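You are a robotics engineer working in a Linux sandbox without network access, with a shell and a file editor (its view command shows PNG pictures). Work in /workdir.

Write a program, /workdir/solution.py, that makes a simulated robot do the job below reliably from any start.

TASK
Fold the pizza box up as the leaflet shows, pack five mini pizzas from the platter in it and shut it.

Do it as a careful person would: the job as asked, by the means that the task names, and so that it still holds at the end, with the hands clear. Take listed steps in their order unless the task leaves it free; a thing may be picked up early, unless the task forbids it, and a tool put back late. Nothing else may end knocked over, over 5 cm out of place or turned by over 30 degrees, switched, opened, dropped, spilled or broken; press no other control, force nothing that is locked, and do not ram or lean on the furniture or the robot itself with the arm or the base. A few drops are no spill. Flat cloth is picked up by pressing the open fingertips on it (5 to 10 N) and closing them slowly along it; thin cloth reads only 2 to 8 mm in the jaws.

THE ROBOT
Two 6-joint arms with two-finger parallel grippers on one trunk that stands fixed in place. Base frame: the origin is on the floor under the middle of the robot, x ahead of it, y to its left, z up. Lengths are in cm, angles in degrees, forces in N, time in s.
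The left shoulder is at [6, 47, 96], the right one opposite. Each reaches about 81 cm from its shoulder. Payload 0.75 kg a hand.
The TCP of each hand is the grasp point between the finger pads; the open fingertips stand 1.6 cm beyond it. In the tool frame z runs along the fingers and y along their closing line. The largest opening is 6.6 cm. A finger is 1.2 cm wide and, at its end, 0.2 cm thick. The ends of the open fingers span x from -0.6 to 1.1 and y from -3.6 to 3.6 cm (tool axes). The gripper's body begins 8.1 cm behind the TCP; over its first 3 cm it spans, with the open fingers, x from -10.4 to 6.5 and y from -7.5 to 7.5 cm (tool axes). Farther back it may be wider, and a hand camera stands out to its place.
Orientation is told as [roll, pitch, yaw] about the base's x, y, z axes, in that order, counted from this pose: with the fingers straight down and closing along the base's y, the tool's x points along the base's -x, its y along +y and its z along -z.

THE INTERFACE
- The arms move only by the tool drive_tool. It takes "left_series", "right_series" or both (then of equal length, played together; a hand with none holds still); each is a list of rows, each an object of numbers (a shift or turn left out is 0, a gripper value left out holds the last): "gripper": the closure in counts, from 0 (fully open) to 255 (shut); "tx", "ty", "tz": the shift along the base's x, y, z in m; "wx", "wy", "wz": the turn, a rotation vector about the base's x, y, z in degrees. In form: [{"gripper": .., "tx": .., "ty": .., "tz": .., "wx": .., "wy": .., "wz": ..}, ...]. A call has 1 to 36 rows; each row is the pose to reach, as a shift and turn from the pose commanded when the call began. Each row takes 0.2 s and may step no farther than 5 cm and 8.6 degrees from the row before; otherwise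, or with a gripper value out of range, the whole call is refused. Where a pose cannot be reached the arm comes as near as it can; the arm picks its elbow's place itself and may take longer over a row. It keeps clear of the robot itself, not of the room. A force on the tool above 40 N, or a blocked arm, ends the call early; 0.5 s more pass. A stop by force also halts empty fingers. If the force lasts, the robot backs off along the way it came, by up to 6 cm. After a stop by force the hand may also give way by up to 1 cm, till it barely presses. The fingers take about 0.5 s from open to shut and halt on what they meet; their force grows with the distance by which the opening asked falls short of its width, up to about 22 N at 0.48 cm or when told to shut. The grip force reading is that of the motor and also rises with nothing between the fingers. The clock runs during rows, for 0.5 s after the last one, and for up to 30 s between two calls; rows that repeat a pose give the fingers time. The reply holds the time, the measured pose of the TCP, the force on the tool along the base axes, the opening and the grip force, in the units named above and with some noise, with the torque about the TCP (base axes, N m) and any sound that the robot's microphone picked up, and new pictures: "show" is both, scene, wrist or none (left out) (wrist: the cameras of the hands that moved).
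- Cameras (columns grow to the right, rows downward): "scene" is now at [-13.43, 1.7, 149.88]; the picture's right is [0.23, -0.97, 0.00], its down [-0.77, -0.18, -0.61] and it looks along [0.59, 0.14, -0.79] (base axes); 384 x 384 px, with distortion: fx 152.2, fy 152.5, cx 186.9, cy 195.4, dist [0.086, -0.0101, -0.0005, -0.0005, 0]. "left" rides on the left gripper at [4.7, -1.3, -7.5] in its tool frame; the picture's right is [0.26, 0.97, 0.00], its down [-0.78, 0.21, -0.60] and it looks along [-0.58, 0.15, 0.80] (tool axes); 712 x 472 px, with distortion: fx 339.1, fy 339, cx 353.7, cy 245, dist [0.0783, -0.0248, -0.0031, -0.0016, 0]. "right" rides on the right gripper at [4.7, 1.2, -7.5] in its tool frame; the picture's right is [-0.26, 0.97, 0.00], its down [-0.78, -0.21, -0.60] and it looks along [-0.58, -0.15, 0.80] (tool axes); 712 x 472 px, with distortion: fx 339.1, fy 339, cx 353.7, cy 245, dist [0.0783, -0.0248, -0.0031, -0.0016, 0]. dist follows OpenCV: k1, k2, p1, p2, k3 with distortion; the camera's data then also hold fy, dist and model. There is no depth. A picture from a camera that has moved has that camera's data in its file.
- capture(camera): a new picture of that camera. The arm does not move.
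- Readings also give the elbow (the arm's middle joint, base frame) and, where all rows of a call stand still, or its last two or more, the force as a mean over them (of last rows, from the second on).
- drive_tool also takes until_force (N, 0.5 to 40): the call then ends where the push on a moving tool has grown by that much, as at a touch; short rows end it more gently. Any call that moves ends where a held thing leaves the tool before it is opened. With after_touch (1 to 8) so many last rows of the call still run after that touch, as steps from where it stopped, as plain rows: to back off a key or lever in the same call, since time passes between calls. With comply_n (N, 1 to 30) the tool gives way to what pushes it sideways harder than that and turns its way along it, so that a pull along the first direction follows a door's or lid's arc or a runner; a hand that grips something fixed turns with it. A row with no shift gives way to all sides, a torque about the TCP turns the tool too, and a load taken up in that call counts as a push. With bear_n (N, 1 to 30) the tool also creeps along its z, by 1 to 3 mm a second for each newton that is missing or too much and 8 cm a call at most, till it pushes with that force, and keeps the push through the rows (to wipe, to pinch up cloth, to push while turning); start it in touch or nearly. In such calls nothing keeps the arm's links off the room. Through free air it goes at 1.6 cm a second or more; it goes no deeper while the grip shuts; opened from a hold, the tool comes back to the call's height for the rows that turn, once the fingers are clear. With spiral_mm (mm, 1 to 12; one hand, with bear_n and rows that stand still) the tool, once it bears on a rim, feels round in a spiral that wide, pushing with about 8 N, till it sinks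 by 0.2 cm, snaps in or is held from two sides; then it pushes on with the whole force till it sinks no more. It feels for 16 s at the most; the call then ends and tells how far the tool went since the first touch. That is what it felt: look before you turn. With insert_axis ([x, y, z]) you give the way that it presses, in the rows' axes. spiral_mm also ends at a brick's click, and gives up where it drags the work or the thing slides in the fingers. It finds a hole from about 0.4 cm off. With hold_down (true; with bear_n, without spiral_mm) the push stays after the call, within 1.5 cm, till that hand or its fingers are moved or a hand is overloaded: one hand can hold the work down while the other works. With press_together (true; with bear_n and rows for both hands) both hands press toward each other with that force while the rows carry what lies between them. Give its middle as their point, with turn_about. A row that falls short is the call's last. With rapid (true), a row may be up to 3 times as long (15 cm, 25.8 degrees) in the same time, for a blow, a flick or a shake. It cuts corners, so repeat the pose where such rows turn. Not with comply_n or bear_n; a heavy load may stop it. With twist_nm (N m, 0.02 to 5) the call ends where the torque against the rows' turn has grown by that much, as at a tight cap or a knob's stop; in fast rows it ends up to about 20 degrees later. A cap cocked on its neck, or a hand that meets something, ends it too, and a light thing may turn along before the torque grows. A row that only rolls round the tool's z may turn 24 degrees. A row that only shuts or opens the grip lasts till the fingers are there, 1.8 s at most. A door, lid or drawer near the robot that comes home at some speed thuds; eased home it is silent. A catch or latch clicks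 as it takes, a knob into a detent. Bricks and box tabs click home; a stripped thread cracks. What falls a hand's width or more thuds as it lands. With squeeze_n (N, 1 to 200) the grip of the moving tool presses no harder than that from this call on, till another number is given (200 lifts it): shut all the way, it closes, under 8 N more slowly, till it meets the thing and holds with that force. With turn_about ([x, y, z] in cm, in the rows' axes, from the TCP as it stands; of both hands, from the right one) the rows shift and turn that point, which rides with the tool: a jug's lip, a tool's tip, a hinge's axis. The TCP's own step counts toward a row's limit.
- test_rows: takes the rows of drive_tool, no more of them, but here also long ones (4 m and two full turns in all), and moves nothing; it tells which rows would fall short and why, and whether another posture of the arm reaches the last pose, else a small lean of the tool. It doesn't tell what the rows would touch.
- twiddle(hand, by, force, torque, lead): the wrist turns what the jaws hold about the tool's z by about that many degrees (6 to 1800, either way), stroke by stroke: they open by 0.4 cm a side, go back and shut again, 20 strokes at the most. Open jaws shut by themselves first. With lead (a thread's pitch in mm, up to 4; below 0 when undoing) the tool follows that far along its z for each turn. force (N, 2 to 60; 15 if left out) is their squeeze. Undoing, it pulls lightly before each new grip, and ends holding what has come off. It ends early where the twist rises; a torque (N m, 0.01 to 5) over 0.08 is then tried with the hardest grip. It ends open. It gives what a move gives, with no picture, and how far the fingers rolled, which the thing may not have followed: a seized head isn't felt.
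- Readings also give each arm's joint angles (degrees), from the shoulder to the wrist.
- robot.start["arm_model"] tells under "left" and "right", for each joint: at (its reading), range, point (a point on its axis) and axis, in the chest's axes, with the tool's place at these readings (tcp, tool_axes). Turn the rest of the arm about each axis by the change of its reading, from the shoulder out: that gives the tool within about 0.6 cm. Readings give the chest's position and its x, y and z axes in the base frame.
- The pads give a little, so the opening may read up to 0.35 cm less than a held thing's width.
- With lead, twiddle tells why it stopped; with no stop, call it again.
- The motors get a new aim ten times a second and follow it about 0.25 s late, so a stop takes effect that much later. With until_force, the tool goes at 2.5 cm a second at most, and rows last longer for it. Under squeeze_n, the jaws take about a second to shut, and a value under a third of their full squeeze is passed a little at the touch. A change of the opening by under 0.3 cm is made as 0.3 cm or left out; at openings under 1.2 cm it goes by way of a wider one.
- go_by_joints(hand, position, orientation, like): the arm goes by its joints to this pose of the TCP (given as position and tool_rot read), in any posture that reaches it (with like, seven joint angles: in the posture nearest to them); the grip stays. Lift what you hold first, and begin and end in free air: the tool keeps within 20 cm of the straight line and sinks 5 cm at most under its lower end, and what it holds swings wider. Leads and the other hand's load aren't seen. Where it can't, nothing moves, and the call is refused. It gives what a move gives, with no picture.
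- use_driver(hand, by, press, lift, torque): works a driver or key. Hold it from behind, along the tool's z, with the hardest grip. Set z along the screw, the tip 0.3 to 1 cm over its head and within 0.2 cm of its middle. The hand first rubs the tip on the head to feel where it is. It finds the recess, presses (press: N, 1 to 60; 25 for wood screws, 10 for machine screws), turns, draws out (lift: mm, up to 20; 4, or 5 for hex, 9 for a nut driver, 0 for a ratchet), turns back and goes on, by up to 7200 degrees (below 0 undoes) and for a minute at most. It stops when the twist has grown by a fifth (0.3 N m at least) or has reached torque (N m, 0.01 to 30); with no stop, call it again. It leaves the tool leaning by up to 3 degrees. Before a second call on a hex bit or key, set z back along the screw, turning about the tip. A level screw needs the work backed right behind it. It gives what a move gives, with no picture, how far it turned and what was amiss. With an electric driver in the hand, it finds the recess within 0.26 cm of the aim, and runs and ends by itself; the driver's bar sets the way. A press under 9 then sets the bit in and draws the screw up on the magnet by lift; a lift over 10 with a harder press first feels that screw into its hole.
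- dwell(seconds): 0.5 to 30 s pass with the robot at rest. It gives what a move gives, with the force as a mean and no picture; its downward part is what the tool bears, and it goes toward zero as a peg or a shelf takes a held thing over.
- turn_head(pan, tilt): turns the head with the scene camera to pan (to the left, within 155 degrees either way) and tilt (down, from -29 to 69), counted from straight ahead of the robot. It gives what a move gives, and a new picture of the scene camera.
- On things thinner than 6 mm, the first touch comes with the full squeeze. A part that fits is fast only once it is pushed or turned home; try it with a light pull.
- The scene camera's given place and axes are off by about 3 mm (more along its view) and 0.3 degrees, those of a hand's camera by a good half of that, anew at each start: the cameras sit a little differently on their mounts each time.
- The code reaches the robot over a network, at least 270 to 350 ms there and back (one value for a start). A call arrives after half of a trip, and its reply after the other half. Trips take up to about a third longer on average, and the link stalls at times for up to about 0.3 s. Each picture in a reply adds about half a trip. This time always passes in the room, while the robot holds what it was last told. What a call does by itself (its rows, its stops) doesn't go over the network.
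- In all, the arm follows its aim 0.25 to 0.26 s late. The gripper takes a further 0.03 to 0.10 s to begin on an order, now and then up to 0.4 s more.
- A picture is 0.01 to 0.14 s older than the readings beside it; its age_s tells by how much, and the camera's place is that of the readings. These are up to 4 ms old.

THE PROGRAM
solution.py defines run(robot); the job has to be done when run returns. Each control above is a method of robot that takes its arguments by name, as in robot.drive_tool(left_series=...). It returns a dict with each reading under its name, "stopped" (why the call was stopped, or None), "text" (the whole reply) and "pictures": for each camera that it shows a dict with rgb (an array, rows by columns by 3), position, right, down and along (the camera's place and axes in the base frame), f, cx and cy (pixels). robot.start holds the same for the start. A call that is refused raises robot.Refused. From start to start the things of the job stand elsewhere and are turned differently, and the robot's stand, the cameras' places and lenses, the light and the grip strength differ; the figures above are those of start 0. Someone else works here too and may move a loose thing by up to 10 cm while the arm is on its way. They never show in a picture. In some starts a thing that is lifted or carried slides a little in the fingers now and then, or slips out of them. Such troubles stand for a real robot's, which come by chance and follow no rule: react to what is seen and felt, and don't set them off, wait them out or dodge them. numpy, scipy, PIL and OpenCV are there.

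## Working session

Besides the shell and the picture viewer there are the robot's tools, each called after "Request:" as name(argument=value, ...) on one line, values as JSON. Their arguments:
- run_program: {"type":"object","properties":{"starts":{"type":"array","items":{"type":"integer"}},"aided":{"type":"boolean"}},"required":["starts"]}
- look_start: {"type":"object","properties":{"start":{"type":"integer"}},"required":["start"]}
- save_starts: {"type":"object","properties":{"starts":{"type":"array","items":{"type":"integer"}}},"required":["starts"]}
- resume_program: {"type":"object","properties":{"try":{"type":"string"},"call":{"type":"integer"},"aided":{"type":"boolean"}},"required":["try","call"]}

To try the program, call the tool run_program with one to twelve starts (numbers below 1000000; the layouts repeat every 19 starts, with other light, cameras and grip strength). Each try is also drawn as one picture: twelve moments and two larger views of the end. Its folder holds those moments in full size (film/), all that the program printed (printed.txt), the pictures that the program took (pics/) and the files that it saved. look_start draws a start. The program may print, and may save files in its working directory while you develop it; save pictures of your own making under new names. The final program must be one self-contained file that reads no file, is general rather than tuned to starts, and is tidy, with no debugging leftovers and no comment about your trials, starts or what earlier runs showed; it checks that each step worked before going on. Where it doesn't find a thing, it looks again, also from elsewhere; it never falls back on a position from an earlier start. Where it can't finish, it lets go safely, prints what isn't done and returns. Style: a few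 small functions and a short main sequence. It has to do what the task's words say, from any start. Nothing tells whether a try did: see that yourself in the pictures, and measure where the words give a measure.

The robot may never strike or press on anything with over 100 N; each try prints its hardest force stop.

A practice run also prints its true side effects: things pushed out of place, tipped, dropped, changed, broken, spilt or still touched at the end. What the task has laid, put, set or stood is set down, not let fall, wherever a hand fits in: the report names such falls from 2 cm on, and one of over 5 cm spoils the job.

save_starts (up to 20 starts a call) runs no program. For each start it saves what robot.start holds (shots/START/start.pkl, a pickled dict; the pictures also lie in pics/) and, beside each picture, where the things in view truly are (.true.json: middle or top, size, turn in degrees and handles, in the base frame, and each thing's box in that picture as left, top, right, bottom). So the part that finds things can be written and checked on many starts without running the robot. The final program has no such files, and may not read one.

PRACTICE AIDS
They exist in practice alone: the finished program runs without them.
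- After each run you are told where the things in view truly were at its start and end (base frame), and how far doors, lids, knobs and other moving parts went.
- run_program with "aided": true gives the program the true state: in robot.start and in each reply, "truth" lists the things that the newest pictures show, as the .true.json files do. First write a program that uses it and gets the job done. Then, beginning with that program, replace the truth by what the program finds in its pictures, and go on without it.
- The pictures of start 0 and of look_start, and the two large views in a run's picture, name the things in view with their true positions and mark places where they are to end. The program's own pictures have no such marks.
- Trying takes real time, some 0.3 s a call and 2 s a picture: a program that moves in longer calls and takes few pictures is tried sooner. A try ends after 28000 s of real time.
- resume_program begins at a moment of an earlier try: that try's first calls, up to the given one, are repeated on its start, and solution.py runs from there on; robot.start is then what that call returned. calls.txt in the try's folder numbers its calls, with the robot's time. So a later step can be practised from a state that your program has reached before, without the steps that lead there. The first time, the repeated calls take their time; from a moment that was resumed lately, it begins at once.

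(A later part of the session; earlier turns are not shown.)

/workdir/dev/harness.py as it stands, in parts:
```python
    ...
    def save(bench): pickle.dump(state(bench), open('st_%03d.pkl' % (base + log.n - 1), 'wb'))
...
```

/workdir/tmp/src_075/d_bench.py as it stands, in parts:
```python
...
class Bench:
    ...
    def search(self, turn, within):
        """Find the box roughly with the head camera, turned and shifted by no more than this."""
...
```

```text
truly, at the start (base frame, cm): pizza box middle [38.8, 8.1, 74.1], turned 4.0 degrees; mini pizza middle [61.4, -34.8, 76.0], turned 150.0 degrees; pizza box inside top [38.8, 8.2, 74.3], turned 4.0 degrees; mini pizza middle [48.4, -23.9, 76.0], turned -130.0 degrees; mini pizza middle [52.8, -38.6, 76.0], turned 80.0 degrees; mini pizza middle [46.2, -33.0, 76.0], turned -60.0 degrees; mini pizza middle [54.9, -29.4, 76.0], turned 10.0 degrees; pizza box front wall middle [39.7, -4.5, 74.1], turned to -0.0 degrees (shut 90.0, open 0.0); pizza box left side middle [26.7, 7.2, 74.1], turned to 0.0 degrees (shut 90.0, open 0.0); pizza box left front ear middle [27.7, -5.5, 74.1], turned to -0.0 degrees (shut 90.0, open 0.0); pizza box wall top middle [39.9, -7.2, 74.1], turned to -0.0 degrees (shut 90.0, open 0.0); pizza box inner wall middle [40.1, -9.9, 74.1], turned to 0.0 degrees (shut 90.0, open 0.0); pizza box right side middle [50.8, 9.0, 74.1], turned to 0.0 degrees (shut 90.0, open 0.0); pizza box right front ear middle [51.8, -3.7, 74.1], turned to -0.0 degrees (shut 90.0, open 0.0); pizza box back wall middle [37.8, 20.6, 74.1], turned to -0.0 degrees (shut 90.0, open 0.0); pizza box left back ear middle [25.8, 19.7, 74.1], turned to 0.0 degrees (shut 90.0, open 0.0)
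truly, at the end (base frame, cm): pizza box middle [39.6, -0.4, 74.1], turned -5.0 degrees; pizza box inside top [39.6, -0.3, 74.3], turned -5.0 degrees; pizza box wall top middle [38.7, -10.3, 79.0], turned to 88.1 degrees (shut 90.0, open 0.0); pizza box left front ear middle [32.0, -9.6, 76.6], turned to 89.6 degrees (shut 90.0, open 0.0); pizza box left back ear middle [33.6, 10.0, 76.6], turned to 89.6 degrees (shut 90.0, open 0.0); pizza box front wall middle [38.7, -10.6, 76.6], turned to 89.4 degrees (shut 90.0, open 0.0); pizza box inner wall middle [38.7, -9.9, 76.6], turned to 91.0 degrees (shut 90.0, open 0.0); pizza box lid flap middle [38.8, -9.4, 76.4], turned to 85.5 degrees (shut 90.0, open 0.0); platter middle [52.2, -32.6, 74.6], turned -130.0 degrees; pizza box back wall middle [40.6, 9.8, 76.6], turned to 87.5 degrees (shut 90.0, open 0.0); pizza box right back ear middle [47.5, 8.7, 76.6], turned to 89.6 degrees (shut 90.0, open 0.0); pizza box left side middle [30.0, 0.5, 76.6], turned to 89.5 degrees (shut 90.0, open 0.0); pizza box lid middle [39.7, 0.3, 78.7], turned to 94.2 degrees (shut 90.0, open 0.0); pizza box right lid wing middle [48.6, -0.9, 76.8], turned to 96.1 degrees (shut 90.0, open 0.0); pizza box right side middle [49.2, -1.4, 76.6], turned to 89.5 degrees (shut 90.0, open 0.0)
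truly, parts that move: pizza box front wall turns from 90 (shut) to 0 (open) degrees: -0 at the start, -0.1 to 99.2 on the way, 89.4 at the end; pizza box left side turns from 90 (shut) to 0 (open) degrees: 0 at the start, 0 to 133.2 on the way, 89.5 at the end; pizza box left front ear turns from 90 (shut) to 0 (open) degrees: -0 at the start, -0.4 to 143 on the way, 89.6 at the end; pizza box wall top turns from 90 (shut) to 0 (open) degrees: -0 at the start, -0 to 91.1 on the way, 88.1 at the end; pizza box inner wall turns from 90 (shut) to 0 (open) degrees: 0 at the start, -0.2 to 110.3 on the way, 91 at the end; pizza box right side turns from 90 (shut) to 0 (open) degrees: 0 at the start, 0 to 138.5 on the way, 89.5 at the end; pizza box right front ear turns from 90 (shut) to 0 (open) degrees: -0 at the start, -7.5 to 142 on the way, 89.6 at the end; pizza box back wall turns from 90 (shut) to 0 (open) degrees: -0 at the start, -0.1 to 90.5 on the way, 87.5 at the end

start 125: the program ran to its end; ended at 1501 s after 500 calls; force stops 0; side effects: none; picture: runs/076_start125/film.png
truly, at the start (base frame, cm): pizza box middle [45.9, 2.0, 74.1], turned -3.0 degrees; mini pizza middle [39.9, -24.4, 76.0], turned -97.0 degrees; pizza box inside top [45.9, 2.2, 74.3], turned -3.0 degrees; mini pizza middle [35.0, -40.7, 76.0], turned -17.0 degrees; mini pizza middle [37.5, -32.6, 76.0], turned 123.0 degrees; mini pizza middle [46.8, -30.8, 76.0], turned -167.0 degrees; mini pizza middle [44.3, -39.1, 76.0], turned 53.0 degrees; pizza box left side middle [33.8, 2.7, 74.1], turned to 0.0 degrees (shut 90.0, open 0.0); pizza box left front ear middle [33.1, -10.0, 74.1], turned to -0.0 degrees (shut 90.0, open 0.0); pizza box left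 back ear middle [34.6, 15.2, 74.1], turned to 0.0 degrees (shut 90.0, open 0.0); pizza box front wall middle [45.1, -10.5, 74.1], turned to -0.0 degrees (shut 90.0, open 0.0); pizza box wall top middle [44.9, -13.3, 74.1], turned to -0.0 degrees (shut 90.0, open 0.0); pizza box inner wall middle [44.8, -16.0, 74.1], turned to 0.0 degrees (shut 90.0, open 0.0); pizza box back wall middle [46.6, 14.6, 74.1], turned to -0.0 degrees (shut 90.0, open 0.0); platter middle [41.5, -33.8, 74.6], turned -17.0 degrees; pizza box right side middle [57.9, 1.3, 74.1], turned to 0.0 degrees (shut 90.0, open 0.0)
truly, at the end (base frame, cm): pizza box middle [40.1, -0.8, 74.1], turned -2.0 degrees; pizza box inside top [40.1, -0.6, 74.3], turned -2.0 degrees; platter middle [41.5, -33.8, 74.6], turned -17.0 degrees; pizza box wall top middle [39.8, -10.7, 79.0], turned to 88.0 degrees (shut 90.0, open 0.0); pizza box left front ear middle [33.1, -10.4, 76.6], turned to 89.6 degrees (shut 90.0, open 0.0); pizza box left back ear middle [33.4, 9.2, 76.6], turned to 89.6 degrees (shut 90.0, open 0.0); pizza box front wall middle [39.8, -11.0, 76.6], turned to 89.4 degrees (shut 90.0, open 0.0); pizza box inner wall middle [39.8, -10.3, 76.6], turned to 91.2 degrees (shut 90.0, open 0.0); pizza box back wall middle [40.4, 9.5, 76.6], turned to 87.5 degrees (shut 90.0, open 0.0); pizza box lid flap middle [39.8, -9.8, 76.5], turned to 85.9 degrees (shut 90.0, open 0.0); pizza box right back ear middle [47.4, 8.8, 76.6], turned to 89.6 degrees (shut 90.0, open 0.0); pizza box lid middle [40.1, -0.1, 78.7], turned to 93.8 degrees (shut 90.0, open 0.0); pizza box left side middle [30.4, -0.5, 76.6], turned to 89.4 degrees (shut 90.0, open 0.0); pizza box right lid wing middle [49.1, -0.7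, 76.8], turned to 95.7 degrees (shut 90.0, open 0.0); pizza box right side middle [49.8, -1.1, 76.6], turned to 89.4 degrees (shut 90.0, open 0.0)
truly, parts that move: pizza box left side turns from 90 (shut) to 0 (open) degrees: 0 at the start, 0 to 136.6 on the way, 89.4 at the end; pizza box left front ear turns from 90 (shut) to 0 (open) degrees: -0 at the start, -3.7 to 141.4 on the way, 89.6 at the end; pizza box left back ear turns from 90 (shut) to 0 (open) degrees: 0 at the start, -3.7 to 171.7 on the way, 89.6 at the end; pizza box front wall turns from 90 (shut) to 0 (open) degrees: -0 at the start, -0.1 to 99.5 on the way, 89.4 at the end; pizza box wall top turns from 90 (shut) to 0 (open) degrees: -0 at the start, -0 to 95.3 on the way, 88 at the end; pizza box inner wall turns from 90 (shut) to 0 (open) degrees: 0 at the start, 0 to 114.1 on the way, 91.2 at the end; pizza box back wall turns from 90 (shut) to 0 (open) degrees: -0 at the start, -0.5 to 90.5 on the way, 87.5 at the end; pizza box right side turns from 90 (shut) to 0 (open) degrees: 0 at the start, 0 to 135.8 on the way, 89.4 at the end

start 126: the program ran to its end; ended at 1733 s after 580 calls; force stops 1, the hardest at 40 N; side effects: none; picture: runs/076_start126/film.png
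truly, at the start (base frame, cm): pizza box middle [40.1, 6.6, 74.1], turned -1.0 degrees; mini pizza middle [35.9, -25.5, 76.0], turned -84.0 degrees; pizza box inside top [40.1, 6.8, 74.3], turned -1.0 degrees; mini pizza middle [43.7, -29.0, 76.0], turned 136.0 degrees; mini pizza middle [28.6, -31.5, 76.0], turned -14.0 degrees; mini pizza middle [44.2, -38.4, 76.0], turned 66.0 degrees; mini pizza middle [36.4, -35.0, 76.0], turned -154.0 degrees; platter middle [38.1, -31.1, 74.6], turned 66.0 degrees; pizza box left front ear middle [27.9, -5.9, 74.1], turned to -0.0 degrees (shut 90.0, open 0.0); pizza box left side middle [28.1, 6.8, 74.1], turned to 0.0 degrees (shut 90.0, open 0.0); pizza box front wall middle [39.9, -6.0, 74.1], turned to -0.0 degrees (shut 90.0, open 0.0); pizza box wall top middle [39.9, -8.7, 74.1], turned to -0.0 degrees (shut 90.0, open 0.0); pizza box inner wall middle [39.9, -11.4, 74.1], turned to 0.0 degrees (shut 90.0, open 0.0); pizza box left back ear middle [28.3, 19.3, 74.1], turned to 0.0 degrees (shut 90.0, open 0.0); pizza box back wall middle [40.3, 19.2, 74.1], turned to -0.0 degrees (shut 90.0, open 0.0); pizza box right front ear middle [52.0, -6.3, 74.1], turned to -0.0 degrees (shut 90.0, open 0.0)
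truly, at the end (base frame, cm): pizza box middle [40.0, -1.5, 74.1], turned -8.0 degrees; pizza box inside top [40.0, -1.3, 74.3], turned -8.0 degrees; platter middle [38.1, -31.1, 74.6], turned 66.0 degrees; pizza box wall top middle [38.7, -11.2, 79.0], turned to 89.2 degrees (shut 90.0, open 0.0); pizza box front wall middle [38.7, -11.5, 76.6], turned to 89.4 degrees (shut 90.0, open 0.0); pizza box left back ear middle [34.4, 9.2, 76.6], turned to 89.7 degrees (shut 90.0, open 0.0); pizza box inner wall middle [38.7, -10.8, 76.6], turned to 89.9 degrees (shut 90.0, open 0.0); pizza box lid flap middle [38.8, -10.4, 76.6], turned to 86.2 degrees (shut 90.0, open 0.0); pizza box back wall middle [41.4, 8.7, 76.6], turned to 87.6 degrees (shut 90.0, open 0.0); pizza box right back ear middle [48.3, 7.4, 76.6], turned to 89.7 degrees (shut 90.0, open 0.0); pizza box lid middle [40.1, -0.8, 78.8], turned to 93.5 degrees (shut 90.0, open 0.0); pizza box left side middle [30.4, -0.2, 76.6], turned to 89.3 degrees (shut 90.0, open 0.0); pizza box right lid wing middle [49.0, -2.3, 76.9], turned to 96.8 degrees (shut 90.0, open 0.0); pizza box right side middle [49.6, -2.8, 76.6], turned to 89.3 degrees (shut 90.0, open 0.0)
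truly, parts that move: pizza box left front ear turns from 90 (shut) to 0 (open) degrees: -0 at the start, -4 to 144.5 on the way, 89.6 at the end; pizza box left side turns from 90 (shut) to 0 (open) degrees: 0 at the start, 0 to 136.7 on the way, 89.3 at the end; pizza box front wall turns from 90 (shut) to 0 (open) degrees: -0 at the start, -0.1 to 98.8 on the way, 89.4 at the end; pizza box wall top turns from 90 (shut) to 0 (open) degrees: -0 at the start, -0 to 96.9 on the way, 89.2 at the end; pizza box inner wall turns from 90 (shut) to 0 (open) degrees: 0 at the start, 0 to 110.1 on the way, 89.9 at the end; pizza box left back ear turns from 90 (shut) to 0 (open) degrees: 0 at the start, -4 to 172 on the way, 89.7 at the end; pizza box back wall turns from 90 (shut) to 0 (open) degrees: -0 at the start, -0.1 to 90.5 on the way, 87.6 at the end; pizza box right front ear turns from 90 (shut) to 0 (open) degrees: -0 at the start, -4.8 to 141.6 on the way, 89.6 at the end
Trying again to fold the wing-: stopped in row 24 (left hand): the force on the tool passed its limit at 40 N (the readings are from after the stop); the commanded pose is now the measured one

start 127: the program ran to its end; ended at 1841 s after 624 calls; force stops 0; side effects: none; picture: runs/076_start127/film.png
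truly, at the start (base frame, cm): pizza box middle [40.6, 9.8, 74.1], turned 18.0 degrees; mini pizza middle [59.3, -31.4, 76.0], turned 120.0 degrees; pizza box inside top [40.6, 10.0, 74.3], turned 18.0 degrees; mini pizza middle [50.6, -35.0, 76.0], turned -170.0 degrees; mini pizza middle [52.7, -25.8, 76.0], turned -100.0 degrees; mini pizza middle [44.1, -29.5, 76.0], turned -30.0 degrees; mini pizza middle [57.1, -40.5, 76.0], turned 50.0 degrees; pizza box left side middle [29.1, 6.1, 74.1], turned to 0.0 degrees (shut 90.0, open 0.0); platter middle [53.3, -31.8, 74.6], turned 50.0 degrees; pizza box left front ear middle [33.0, -6.0, 74.1], turned to -0.0 degrees (shut 90.0, open 0.0); pizza box front wall middle [44.4, -2.2, 74.1], turned to -0.0 degrees (shut 90.0, open 0.0); pizza box wall top middle [45.3, -4.8, 74.1], turned to -0.0 degrees (shut 90.0, open 0.0); pizza box inner wall middle [46.1, -7.3, 74.1], turned to 0.0 degrees (shut 90.0, open 0.0); pizza box left back ear middle [25.3, 18.1, 74.1], turned to 0.0 degrees (shut 90.0, open 0.0); pizza box back wall middle [36.8, 21.8, 74.1], turned to -0.0 degrees (shut 90.0, open 0.0); pizza box right side middle [52.1, 13.5, 74.1], turned to 0.0 degrees (shut 90.0, open 0.0)
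truly, at the end (base frame, cm): pizza box middle [39.7, -1.9, 74.1], turned -3.0 degrees; pizza box inside top [39.7, -1.7, 74.3], turned -3.0 degrees; pizza box wall top middle [39.2, -11.7, 79.0], turned to 89.1 degrees (shut 90.0, open 0.0); pizza box left front ear middle [32.5, -11.4, 76.6], turned to 89.6 degrees (shut 90.0, open 0.0); pizza box front wall middle [39.2, -12.0, 76.6], turned to 89.4 degrees (shut 90.0, open 0.0); pizza box inner wall middle [39.3, -11.3, 76.6], turned to 90.1 degrees (shut 90.0, open 0.0); pizza box left back ear middle [33.2, 8.3, 76.6], turned to 89.5 degrees (shut 90.0, open 0.0); pizza box lid flap middle [39.3, -10.9, 76.7], turned to 86.3 degrees (shut 90.0, open 0.0); pizza box back wall middle [40.2, 8.4, 76.6], turned to 87.5 degrees (shut 90.0, open 0.0); platter middle [53.3, -31.8, 74.6], turned 50.0 degrees; pizza box right back ear middle [47.1, 7.6, 76.6], turned to 89.5 degrees (shut 90.0, open 0.0); pizza box left side middle [30.0, -1.4, 76.6], turned to 89.3 degrees (shut 90.0, open 0.0); pizza box lid middle [39.7, -1.2, 78.8], turned to 93.4 degrees (shut 90.0, open 0.0); pizza box right lid wing middle [48.7, -1.9, 76.9], turned to 96.1 degrees (shut 90.0, open 0.0); pizza box right side middle [49.4, -2.3, 76.6], turned to 89.3 degrees (shut 90.0, open 0.0)
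truly, parts that move: pizza box left side turns from 90 (shut) to 0 (open) degrees: 0 at the start, 0 to 135.3 on the way, 89.3 at the end; pizza box left front ear turns from 90 (shut) to 0 (open) degrees: -0 at the start, -1.7 to 146.4 on the way, 89.6 at the end; pizza box front wall turns from 90 (shut) to 0 (open) degrees: -0 at the start, -0.1 to 98.7 on the way, 89.4 at the end; pizza box wall top turns from 90 (shut) to 0 (open) degrees: -0 at the start, -0 to 90.2 on the way, 89.1 at the end; pizza box inner wall turns from 90 (shut) to 0 (open) degrees: 0 at the start, -0.4 to 112.1 on the way, 90.1 at the end; pizza box left back ear turns from 90 (shut) to 0 (open) degrees: 0 at the start, -1.7 to 172 on the way, 89.5 at the end; pizza box back wall turns from 90 (shut) to 0 (open) degrees: -0 at the start, -0.1 to 90.5 on the way, 87.5 at the end; pizza box right side turns from 90 (shut) to 0 (open) degrees: 0 at the start, 0 to 138.2 on the way, 89.3 at the end

start 128: the program ran to its end; ended at 1549 s after 517 calls; force stops 0; side effects: none; picture: runs/076_start128/film.png
truly, at the start (base frame, cm): pizza box middle [45.0, 10.9, 74.1], turned 7.0 degrees; mini pizza middle [39.6, -41.5, 76.0], turned -4.0 degrees; pizza box inside top [45.0, 11.1, 74.3], turned 7.0 degrees; mini pizza middle [40.7, -24.5, 76.0], turned -84.0 degrees; mini pizza middle [40.2, -33.0, 76.0], turned 136.0 degrees; mini pizza middle [48.8, -29.2, 76.0], turned -154.0 degrees; mini pizza middle [48.3, -37.8, 76.0], turned 66.0 degrees; pizza box left front ear middle [34.7, -3.2, 74.1], turned to -0.0 degrees (shut 90.0, open 0.0); pizza box left side middle [33.0, 9.4, 74.1], turned to 0.0 degrees (shut 90.0, open 0.0); pizza box front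 wall middle [46.6, -1.5, 74.1], turned to -0.0 degrees (shut 90.0, open 0.0); pizza box wall top middle [47.0, -4.2, 74.1], turned to 0.0 degrees (shut 90.0, open 0.0); pizza box inner wall middle [47.3, -6.9, 74.1], turned to 0.0 degrees (shut 90.0, open 0.0); pizza box left back ear middle [31.4, 21.8, 74.1], turned to 0.0 degrees (shut 90.0, open 0.0); platter middle [44.4, -33.2, 74.6], turned -4.0 degrees; pizza box back wall middle [43.4, 23.4, 74.1], turned to -0.0 degrees (shut 90.0, open 0.0); pizza box right front ear middle [58.6, -0.1, 74.1], turned to -0.0 degrees (shut 90.0, open 0.0)
truly, at the end (base frame, cm): pizza box middle [39.1, -0.1, 74.1], turned -5.0 degrees; pizza box inside top [39.1, 0.1, 74.3], turned -5.0 degrees; platter middle [44.4, -33.2, 74.6], turned -4.0 degrees; pizza box wall top middle [38.2, -9.9, 79.0], turned to 89.3 degrees (shut 90.0, open 0.0); pizza box left back ear middle [33.0, 10.3, 76.6], turned to 89.5 degrees (shut 90.0, open 0.0); pizza box left front ear middle [31.5, -9.3, 76.6], turned to 89.6 degrees (shut 90.0, open 0.0); pizza box front wall middle [38.2, -10.2, 76.6], turned to 89.4 degrees (shut 90.0, open 0.0); pizza box inner wall middle [38.3, -9.5, 76.6], turned to 89.8 degrees (shut 90.0, open 0.0); pizza box lid flap middle [38.3, -9.0, 76.6], turned to 86.0 degrees (shut 90.0, open 0.0); pizza box back wall middle [40.0, 10.2, 76.6], turned to 87.5 degrees (shut 90.0, open 0.0); pizza box right back ear middle [46.9, 9.1, 76.6], turned to 89.5 degrees (shut 90.0, open 0.0); pizza box left side middle [29.5, 0.8, 76.6], turned to 89.4 degrees (shut 90.0, open 0.0); pizza box lid middle [39.2, 0.6, 78.7], turned to 93.7 degrees (shut 90.0, open 0.0); pizza box right lid wing middle [48.1, -0.4, 76.9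], turned to 96.1 degrees (shut 90.0, open 0.0); pizza box right side middle [48.7, -0.9, 76.6], turned to 89.4 degrees (shut 90.0, open 0.0)
truly, parts that move: pizza box left front ear turns from 90 (shut) to 0 (open) degrees: -0 at the start, -1 to 144 on the way, 89.6 at the end; pizza box left side turns from 90 (shut) to 0 (open) degrees: 0 at the start, 0 to 134.7 on the way, 89.4 at the end; pizza box front wall turns from 90 (shut) to 0 (open) degrees: -0 at the start, -0.1 to 99.6 on the way, 89.4 at the end; pizza box wall top turns from 90 (shut) to 0 (open) degrees: 0 at the start, -0.1 to 97.5 on the way, 89.3 at the end; pizza box inner wall turns from 90 (shut) to 0 (open) degrees: 0 at the start, 0 to 110.8 on the way, 89.8 at the end; pizza box left back ear turns from 90 (shut) to 0 (open) degrees: 0 at the start, -1 to 172 on the way, 89.5 at the end; pizza box back wall turns from 90 (shut) to 0 (open) degrees: -0 at the start, -0.2 to 90.5 on the way, 87.5 at the end; pizza box right front ear turns from 90 (shut) to 0 (open) degrees: -0 at the start, -0.3 to 145.1 on the way, 89.6 at the end

start 129: the program ran to its end; ended at 1721 s after 570 calls; force stops 0; side effects: none; picture: runs/076_start129/film.png
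truly, at the start (base frame, cm): pizza box middle [36.1, 2.5, 74.1], turned -1.0 degrees; mini pizza middle [52.4, -38.0, 76.0], turned 131.0 degrees; pizza box inside top [36.1, 2.6, 74.3], turned -1.0 degrees; mini pizza middle [43.6, -23.4, 76.0], turned -149.0 degrees; mini pizza middle [43.0, -38.7, 76.0], turned 61.0 degrees; mini pizza middle [48.0, -30.7, 76.0], turned -9.0 degrees; mini pizza middle [38.6, -31.3, 76.0], turned -79.0 degrees; pizza box left side middle [24.1, 2.6, 74.1], turned to 0.0 degrees (shut 90.0, open 0.0); pizza box left front ear middle [23.9, -10.1, 74.1], turned to -0.0 degrees (shut 90.0, open 0.0); pizza box front wall middle [36.0, -10.1, 74.1], turned to -0.0 degrees (shut 90.0, open 0.0); pizza box wall top middle [35.9, -12.8, 74.1], turned to 0.0 degrees (shut 90.0, open 0.0); pizza box inner wall middle [35.9, -15.5, 74.1], turned to 0.0 degrees (shut 90.0, open 0.0); platter middle [44.4, -32.9, 74.6], turned -149.0 degrees; pizza box left back ear middle [24.3, 15.2, 74.1], turned to 0.0 degrees (shut 90.0, open 0.0); pizza box back wall middle [36.3, 15.1, 74.1], turned to -0.0 degrees (shut 90.0, open 0.0); pizza box right side middle [48.2, 2.3, 74.1], turned to 0.0 degrees (shut 90.0, open 0.0)
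truly, at the end (base frame, cm): pizza box middle [38.5, -0.3, 74.1], turned -8.0 degrees; pizza box inside top [38.5, -0.1, 74.3], turned -8.0 degrees; platter middle [44.4, -32.9, 74.6], turned -149.0 degrees; pizza box wall top middle [37.2, -10.1, 79.0], turned to 88.6 degrees (shut 90.0, open 0.0); pizza box left back ear middle [32.9, 10.4, 76.6], turned to 89.7 degrees (shut 90.0, open 0.0); pizza box left front ear middle [30.5, -9.2, 76.6], turned to 89.6 degrees (shut 90.0, open 0.0); pizza box front wall middle [37.2, -10.4, 76.6], turned to 89.4 degrees (shut 90.0, open 0.0); pizza box inner wall middle [37.3, -9.7, 76.6], turned to 90.5 degrees (shut 90.0, open 0.0); pizza box back wall middle [39.9, 9.9, 76.6], turned to 87.6 degrees (shut 90.0, open 0.0); pizza box lid flap middle [37.3, -9.2, 76.4], turned to 85.6 degrees (shut 90.0, open 0.0); pizza box right back ear middle [46.7, 8.5, 76.6], turned to 89.7 degrees (shut 90.0, open 0.0); pizza box left side middle [28.9, 1.0, 76.6], turned to 89.5 degrees (shut 90.0, open 0.0); pizza box lid middle [38.6, 0.4, 78.7], turned to 94.1 degrees (shut 90.0, open 0.0); pizza box right lid wing middle [47.5, -1.1, 76.8], turned to 95.9 degrees (shut 90.0, open 0.0); pizza box right side middle [48.1, -1.6, 76.6], turned to 89.5 degrees (shut 90.0, open 0.0)
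truly, parts that move: pizza box left side turns from 90 (shut) to 0 (open) degrees: 0 at the start, 0 to 134.3 on the way, 89.5 at the end; pizza box left front ear turns from 90 (shut) to 0 (open) degrees: -0 at the start, -0.4 to 142.5 on the way, 89.6 at the end; pizza box front wall turns from 90 (shut) to 0 (open) degrees: -0 at the start, -0.1 to 99 on the way, 89.4 at the end; pizza box wall top turns from 90 (shut) to 0 (open) degrees: 0 at the start, 0 to 88.8 on the way, 88.6 at the end; pizza box inner wall turns from 90 (shut) to 0 (open) degrees: 0 at the start, -0.2 to 114.7 on the way, 90.5 at the end; pizza box left back ear turns from 90 (shut) to 0 (open) degrees: 0 at the start, -0.3 to 172 on the way, 89.7 at the end; pizza box back wall turns from 90 (shut) to 0 (open) degrees: -0 at the start, -0.2 to 90.5 on the way, 87.6 at the end; pizza box right side turns from 90 (shut) to 0 (open) degrees: 0 at the start, 0 to 136.3 on the way, 89.5 at the end

start 130: the program ran to its end; ended at 1798 s after 608 calls; force stops 0; side effects: none; picture: runs/076_start130/film.png
truly, at the start (base frame, cm): pizza box middle [34.3, 5.0, 74.1], turned 2.0 degrees; mini pizza middle [49.1, -42.9, 76.0], turned 113.0 degrees; pizza box inside top [34.3, 5.2, 74.3], turned 2.0 degrees; mini pizza middle [40.0, -40.6, 76.0], turned 43.0 degrees; mini pizza middle [45.3, -26.3, 76.0], turned -167.0 degrees; mini pizza middle [47.2, -34.6, 76.0], turned -27.0 degrees; mini pizza middle [38.1, -32.3, 76.0], turned -97.0 degrees; pizza box front wall middle [34.9, -7.5, 74.1], turned to -0.0 degrees (shut 90.0, open 0.0); platter middle [43.1, -35.5, 74.6], turned -167.0 degrees; pizza box wall top middle [35.0, -10.3, 74.1], turned to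 -0.0 degrees (shut 90.0, open 0.0); pizza box right side middle [46.4, 5.6, 74.1], turned to 0.0 degrees (shut 90.0, open 0.0); pizza box inner wall middle [35.1, -12.9, 74.1], turned to 0.0 degrees (shut 90.0, open 0.0); pizza box left side middle [22.3, 4.5, 74.1], turned to 0.0 degrees (shut 90.0, open 0.0); pizza box right front ear middle [46.9, -7.2, 74.1], turned to -0.0 degrees (shut 90.0, open 0.0); pizza box left front ear middle [22.8, -8.2, 74.1], turned to -0.0 degrees (shut 90.0, open 0.0); pizza box back wall middle [33.8, 17.6, 74.1], turned to -0.0 degrees (shut 90.0, open 0.0)
truly, at the end (base frame, cm): pizza box middle [39.7, -0.6, 74.1], turned 0.0 degrees; pizza box inside top [39.7, -0.4, 74.3], turned 0.0 degrees; platter middle [43.1, -35.5, 74.6], turned -167.0 degrees; pizza box wall top middle [39.6, -10.5, 79.0], turned to 88.9 degrees (shut 90.0, open 0.0); pizza box left front ear middle [32.8, -10.4, 76.6], turned to 89.6 degrees (shut 90.0, open 0.0); pizza box left back ear middle [32.8, 9.3, 76.6], turned to 89.5 degrees (shut 90.0, open 0.0); pizza box front wall middle [39.6, -10.8, 76.6], turned to 89.4 degrees (shut 90.0, open 0.0); pizza box inner wall middle [39.6, -10.1, 76.6], turned to 90.3 degrees (shut 90.0, open 0.0); pizza box back wall middle [39.7, 9.7, 76.6], turned to 87.5 degrees (shut 90.0, open 0.0); pizza box lid flap middle [39.6, -9.6, 76.7], turned to 86.2 degrees (shut 90.0, open 0.0); pizza box right back ear middle [46.7, 9.2, 76.6], turned to 89.5 degrees (shut 90.0, open 0.0); pizza box left side middle [30.0, -0.5, 76.6], turned to 89.3 degrees (shut 90.0, open 0.0); pizza box lid middle [39.7, 0.1, 78.8], turned to 93.5 degrees (shut 90.0, open 0.0); pizza box right lid wing middle [48.7, -0.3, 76.9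], turned to 95.4 degrees (shut 90.0, open 0.0)
truly, parts that move: pizza box front wall turns from 90 (shut) to 0 (open) degrees: -0 at the start, -0.1 to 98.9 on the way, 89.4 at the end; pizza box wall top turns from 90 (shut) to 0 (open) degrees: -0 at the start, -0 to 90.7 on the way, 88.9 at the end; pizza box right side turns from 90 (shut) to 0 (open) degrees: 0 at the start, 0 to 137.5 on the way, 89.3 at the end; pizza box inner wall turns from 90 (shut) to 0 (open) degrees: 0 at the start, -0.2 to 114.3 on the way, 90.3 at the end; pizza box left side turns from 90 (shut) to 0 (open) degrees: 0 at the start, 0 to 134.1 on the way, 89.3 at the end; pizza box right front ear turns from 90 (shut) to 0 (open) degrees: -0 at the start, -5.3 to 141.4 on the way, 89.6 at the end; pizza box left front ear turns from 90 (shut) to 0 (open) degrees: -0 at the start, -0.4 to 142.9 on the way, 89.6 at the end; pizza box back wall turns from 90 (shut) to 0 (open) degrees: -0 at the start, -0.1 to 90.5 on the way, 87.5 at the end

start 131: the program ran to its end; ended at 1786 s after 605 calls; force stops 2, the hardest at 43 N; side effects: none; picture: runs/076_start131/film.png
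truly, at the start (base frame, cm): pizza box middle [35.2, 9.3, 74.1], turned -4.0 degrees; mini pizza middle [54.0, -25.3, 76.0], turned -166.0 degrees; pizza box inside top [35.2, 9.4, 74.3], turned -4.0 degrees; mini pizza middle [45.5, -25.8, 76.0], turned 54.0 degrees; mini pizza middle [37.0, -26.3, 76.0], turned -86.0 degrees; mini pizza middle [50.3, -33.9, 76.0], turned 124.0 degrees; mini pizza middle [41.7, -34.5, 76.0], turned -16.0 degrees; pizza box front wall middle [34.2, -3.3, 74.1], turned to -0.0 degrees (shut 90.0, open 0.0); pizza box left front ear middle [22.2, -2.6, 74.1], turned to -0.0 degrees (shut 90.0, open 0.0); pizza box left side middle [23.1, 10.2, 74.1], turned to 0.0 degrees (shut 90.0, open 0.0); pizza box wall top middle [34.0, -6.0, 74.1], turned to 0.0 degrees (shut 90.0, open 0.0); pizza box inner wall middle [33.8, -8.7, 74.1], turned to 0.0 degrees (shut 90.0, open 0.0); platter middle [45.8, -30.0, 74.6], turned -86.0 degrees; pizza box right front ear middle [46.2, -4.3, 74.1], turned to -0.0 degrees (shut 90.0, open 0.0); pizza box right side middle [47.2, 8.4, 74.1], turned to 0.0 degrees (shut 90.0, open 0.0); pizza box back wall middle [36.1, 21.8, 74.1], turned to -0.0 degrees (shut 90.0, open 0.0)
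truly, at the end (base frame, cm): pizza box middle [40.0, -1.5, 74.1], turned -3.0 degrees; pizza box inside top [40.0, -1.3, 74.3], turned -3.0 degrees; platter middle [45.8, -30.0, 74.6], turned -86.0 degrees; pizza box wall top middle [39.4, -11.3, 78.9], turned to 90.6 degrees (shut 90.0, open 0.0); pizza box left back ear middle [33.6, 8.8, 76.6], turned to 89.4 degrees (shut 90.0, open 0.0); pizza box front wall middle [39.4, -11.6, 76.6], turned to 89.4 degrees (shut 90.0, open 0.0); pizza box inner wall middle [39.4, -10.9, 76.6], turned to 88.5 degrees (shut 90.0, open 0.0); pizza box lid flap middle [39.4, -10.5, 76.4], turned to 85.4 degrees (shut 90.0, open 0.0); pizza box back wall middle [40.6, 8.8, 76.6], turned to 87.5 degrees (shut 90.0, open 0.0); pizza box right back ear middle [47.5, 8.0, 76.6], turned to 89.5 degrees (shut 90.0, open 0.0); pizza box left side middle [30.3, -0.9, 76.6], turned to 89.7 degrees (shut 90.0, open 0.0); pizza box lid middle [40.0, -0.7, 78.6], turned to 94.3 degrees (shut 90.0, open 0.0); pizza box right lid wing middle [49.0, -1.5, 76.8], turned to 96.2 degrees (shut 90.0, open 0.0); pizza box right side middle [49.6, -2.0, 76.6], turned to 89.5 degrees (shut 90.0, open 0.0)
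truly, parts that move: pizza box front wall turns from 90 (shut) to 0 (open) degrees: -0 at the start, -0.1 to 100.8 on the way, 89.4 at the end; pizza box left front ear turns from 90 (shut) to 0 (open) degrees: -0 at the start, -1.3 to 145.8 on the way, 89.6 at the end; pizza box left side turns from 90 (shut) to 0 (open) degrees: 0 at the start, 0 to 134.9 on the way, 89.7 at the end; pizza box wall top turns from 90 (shut) to 0 (open) degrees: 0 at the start, 0 to 97 on the way, 90.6 at the end; pizza box inner wall turns from 90 (shut) to 0 (open) degrees: 0 at the start, -0.3 to 110.1 on the way, 88.5 at the end; pizza box right front ear turns from 90 (shut) to 0 (open) degrees: -0 at the start, -4.6 to 143.9 on the way, 89.6 at the end; pizza box right side turns from 90 (shut) to 0 (open) degrees: 0 at the start, -0.2 to 138.5 on the way, 89.5 at the end; pizza box back wall turns from 90 (shut) to 0 (open) degrees: -0 at the start, -0.1 to 90.5 on the way, 87.5 at the end
Trying again to lift the edge of the side-: stopped in row 19 (left hand): the force on the tool passed its limit at 40 N (the readings are from after the stop); the commanded pose is now the measured one
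Trying again to lift the edge of the wing-: stopped in row 5 (left hand): the force on the tool passed its limit at 43 N (the readings are from after the stop); the commanded pose is now the measured one

start 132: the program ran to its end; ended at 1576 s after 530 calls; force stops 0; side effects: none; picture: runs/076_start132/film.png
truly, at the start (base frame, cm): pizza box middle [42.4, 7.4, 74.1], turned -22.0 degrees; mini pizza middle [36.7, -35.2, 76.0], turned 106.0 degrees; pizza box inside top [42.5, 7.6, 74.3], turned -22.0 degrees; mini pizza middle [41.3, -43.4, 76.0], turned 36.0 degrees; mini pizza middle [41.5, -28.1, 76.0], turned -114.0 degrees; mini pizza middle [46.1, -36.3, 76.0], turned 176.0 degrees; mini pizza middle [32.0, -42.2, 76.0], turned -34.0 degrees; pizza box left front ear middle [26.5, 0.0, 74.1], turned to -0.0 degrees (shut 90.0, open 0.0); pizza box wall top middle [36.8, -6.8, 74.1], turned to 0.0 degrees (shut 90.0, open 0.0); pizza box front wall middle [37.8, -4.3, 74.1], turned to -0.0 degrees (shut 90.0, open 0.0); pizza box inner wall middle [35.8, -9.3, 74.1], turned to 0.0 degrees (shut 90.0, open 0.0); pizza box left side middle [31.2, 11.9, 74.1], turned to 0.0 degrees (shut 90.0, open 0.0); platter middle [40.2, -37.5, 74.6], turned -34.0 degrees; pizza box right front ear middle [49.0, -8.8, 74.1], turned to -0.0 degrees (shut 90.0, open 0.0); pizza box right side middle [53.7, 3.0, 74.1], turned to 0.0 degrees (shut 90.0, open 0.0); pizza box left back ear middle [35.8, 23.5, 74.1], turned to 0.0 degrees (shut 90.0, open 0.0)
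truly, at the end (base frame, cm): pizza box middle [40.4, 0.0, 74.1], turned -1.0 degrees; pizza box inside top [40.4, 0.1, 74.3], turned -1.0 degrees; platter middle [40.2, -37.5, 74.6], turned -34.0 degrees; pizza box wall top middle [40.2, -9.9, 79.0], turned to 87.1 degrees (shut 90.0, open 0.0); pizza box left front ear middle [33.4, -9.7, 76.6], turned to 89.6 degrees (shut 90.0, open 0.0); pizza box left back ear middle [33.7, 10.0, 76.6], turned to 89.9 degrees (shut 90.0, open 0.0); pizza box front wall middle [40.2, -10.2, 76.6], turned to 89.4 degrees (shut 90.0, open 0.0); pizza box inner wall middle [40.2, -9.5, 76.6], turned to 92.0 degrees (shut 90.0, open 0.0); pizza box back wall middle [40.6, 10.2, 76.6], turned to 87.7 degrees (shut 90.0, open 0.0); pizza box lid flap middle [40.2, -9.0, 76.5], turned to 86.0 degrees (shut 90.0, open 0.0); pizza box right back ear middle [47.6, 9.6, 76.6], turned to 89.9 degrees (shut 90.0, open 0.0); pizza box left lid wing middle [31.2, 0.6, 76.8], turned to 89.2 degrees (shut 90.0, open 0.0); pizza box lid middle [40.4, 0.7, 78.7], turned to 93.8 degrees (shut 90.0, open 0.0); pizza box left side middle [30.7, 0.2, 76.6], turned to 89.4 degrees (shut 90.0, open 0.0)
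truly, parts that move: pizza box left front ear turns from 90 (shut) to 0 (open) degrees: -0 at the start, -7.8 to 144.4 on the way, 89.6 at the end; pizza box wall top turns from 90 (shut) to 0 (open) degrees: 0 at the start, 0 to 96.4 on the way, 87.1 at the end; pizza box front wall turns from 90 (shut) to 0 (open) degrees: -0 at the start, -0.1 to 100.1 on the way, 89.4 at the end; pizza box inner wall turns from 90 (shut) to 0 (open) degrees: 0 at the start, 0 to 117.1 on the way, 92 at the end; pizza box left side turns from 90 (shut) to 0 (open) degrees: 0 at the start, 0 to 138.6 on the way, 89.4 at the end; pizza box right front ear turns from 90 (shut) to 0 (open) degrees: -0 at the start, -3.1 to 144.2 on the way, 89.6 at the end; pizza box right side turns from 90 (shut) to 0 (open) degrees: 0 at the start, 0 to 136.2 on the way, 89.4 at the end; pizza box left back ear turns from 90 (shut) to 0 (open) degrees: 0 at the start, -7.8 to 172 on the way, 89.9 at the end
```

```bash
cd /workdir; cmp solution.py tmp/solution_076.py && echo same; ls runs/076_start121 runs/076_start121/film; ls runs/076_start121/pics | grep png | tail -30 | tr '\n' ' '; ls dev
```

```text
same
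runs/076_start121:
calls.txt
film
film.png
pics
printed.txt
solution.py

runs/076_start121/film:
00_0s.png
01_53s.png
02_101s.png
03_198s.png
04_319s.png
05_496s.png
06_722s.png
07_890s.png
08_1100s.png
09_1430s.png
10_1584s.png
11_1802s.png
574_right.png 581_right.png 583_right.png 584_scene.png 586_right.png 587_right.png 589_right.png 590_right.png 597_right.png 599_right.png 600_scene.png 602_right.png 603_right.png 605_right.png 606_right.png 613_right.png 615_right.png 616_scene.png 618_right.png 619_right.png 621_right.png 622_right.png 629_right.png 631_right.png 640_right.png 642_right.png 655_right.png 657_right.png 662_right.png 664_right.png an1.py
an2.py
an3.py
an4.py
an5.py
an6.py
an7.py
arm.py
body.py
box.py
build.sh
cam.py
d.sh
devlib.py
exp1.py
exp10.py
exp11.py
exp12.py
exp13.py
exp14.py
exp15.py
exp16.py
exp17.py
exp18.py
exp19.py
exp2.py
exp20.py
exp21.py
exp22.py
exp23.py
exp24.py
exp25.py
exp3.py
exp4.py
exp5.py
exp6.py
exp7.py
exp8.py
exp9.py
geo0.py
harness.py
kin.py
logrobot.py
mk.sh
mk_bench.py
mk_pz.py
mock.py
mont.py
newlib.py
prim.py
q.py
rd.py
rect0.py
seq.py
show.sh
sum.sh
t_bad.py
t_cal.py
t_calls.py
t_cap.py
t_cmp.py
t_desc.py
t_drag.py
t_free.py
t_jump.py
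t_look.py
t_map.py
t_nick.py
t_nick2.py
t_over.py
t_p.py
t_pinch.py
t_piz.py
t_pz.py
t_reach.py
t_ridge.py
t_ridge2.py
t_scan.py
t_scene.py
t_tab.py
t_track.py
t_trial.py
top.py
top2.py
track.py
x_lib.py
```

```bash
cd /workdir; cat > dev/check_end.py <<'EOF'
import sys,glob,re
from PIL import Image, ImageDraw
runs=sorted(glob.glob('/workdir/runs/%s_start*'%sys.argv[1]))
W,H=330,219
for part in range(0,len(runs),6):
    sub=runs[part:part+6]
    M=Image.new('RGB',(W*3+H,H*len(sub)))
    for r,d in enumerate(sub):
        rights=sorted(glob.glob(d+'/pics/*_right.png')); scenes=sorted(glob.glob(d+'/pics/*_scene.png'))
        num=lambda f:int(re.search(r'(\d+)_\w+\.png',f).group(1))
        # the count after the last pizza: the last pair of pictures before the lid is swung over
        after=[f for f in rights]
        picks=[rights[-7],rights[-3],rights[-1]]
        for c,f in enumerate(picks):
            M.paste(Image.open(f).convert('RGB').resize((W,H)),(c*W,r*H))
        end=Image.open(sorted(glob.glob(d+'/film/*.png'))[-1]).convert('RGB'); w,h=end.size
        M.paste(end.crop((int(w*.25),int(h*.25),int(w*.8),int(h*.8))).resize((H,H)),(3*W,r*H))
        ImageDraw.Draw(M).text((4,r*H+4),d.split('_start')[1],fill=(255,255,0))
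    M.save('/tmp/end_%d.png'%(part//6))
EOF
sed -i 's/picks=\[rights\[-7\],rights\[-3\],rights\[-1\]\]/picks=[rights[-8],rights[-7],rights[-1]]/' dev/check_end.py; python3 dev/check_end.py 076; cat runs/076_start*/printed.txt | cut -c1-120
```

```text
Trying again to fold the wing-: stopped in row 24 (left hand): the force on the tool passed its limit at 40 N (the readi
Trying again to lift the edge of the side-: stopped in row 19 (left hand): the force on the tool passed its limit at 40 
Trying again to lift the edge of the wing-: stopped in row 5 (left hand): the force on the tool passed its limit at 43 N
```

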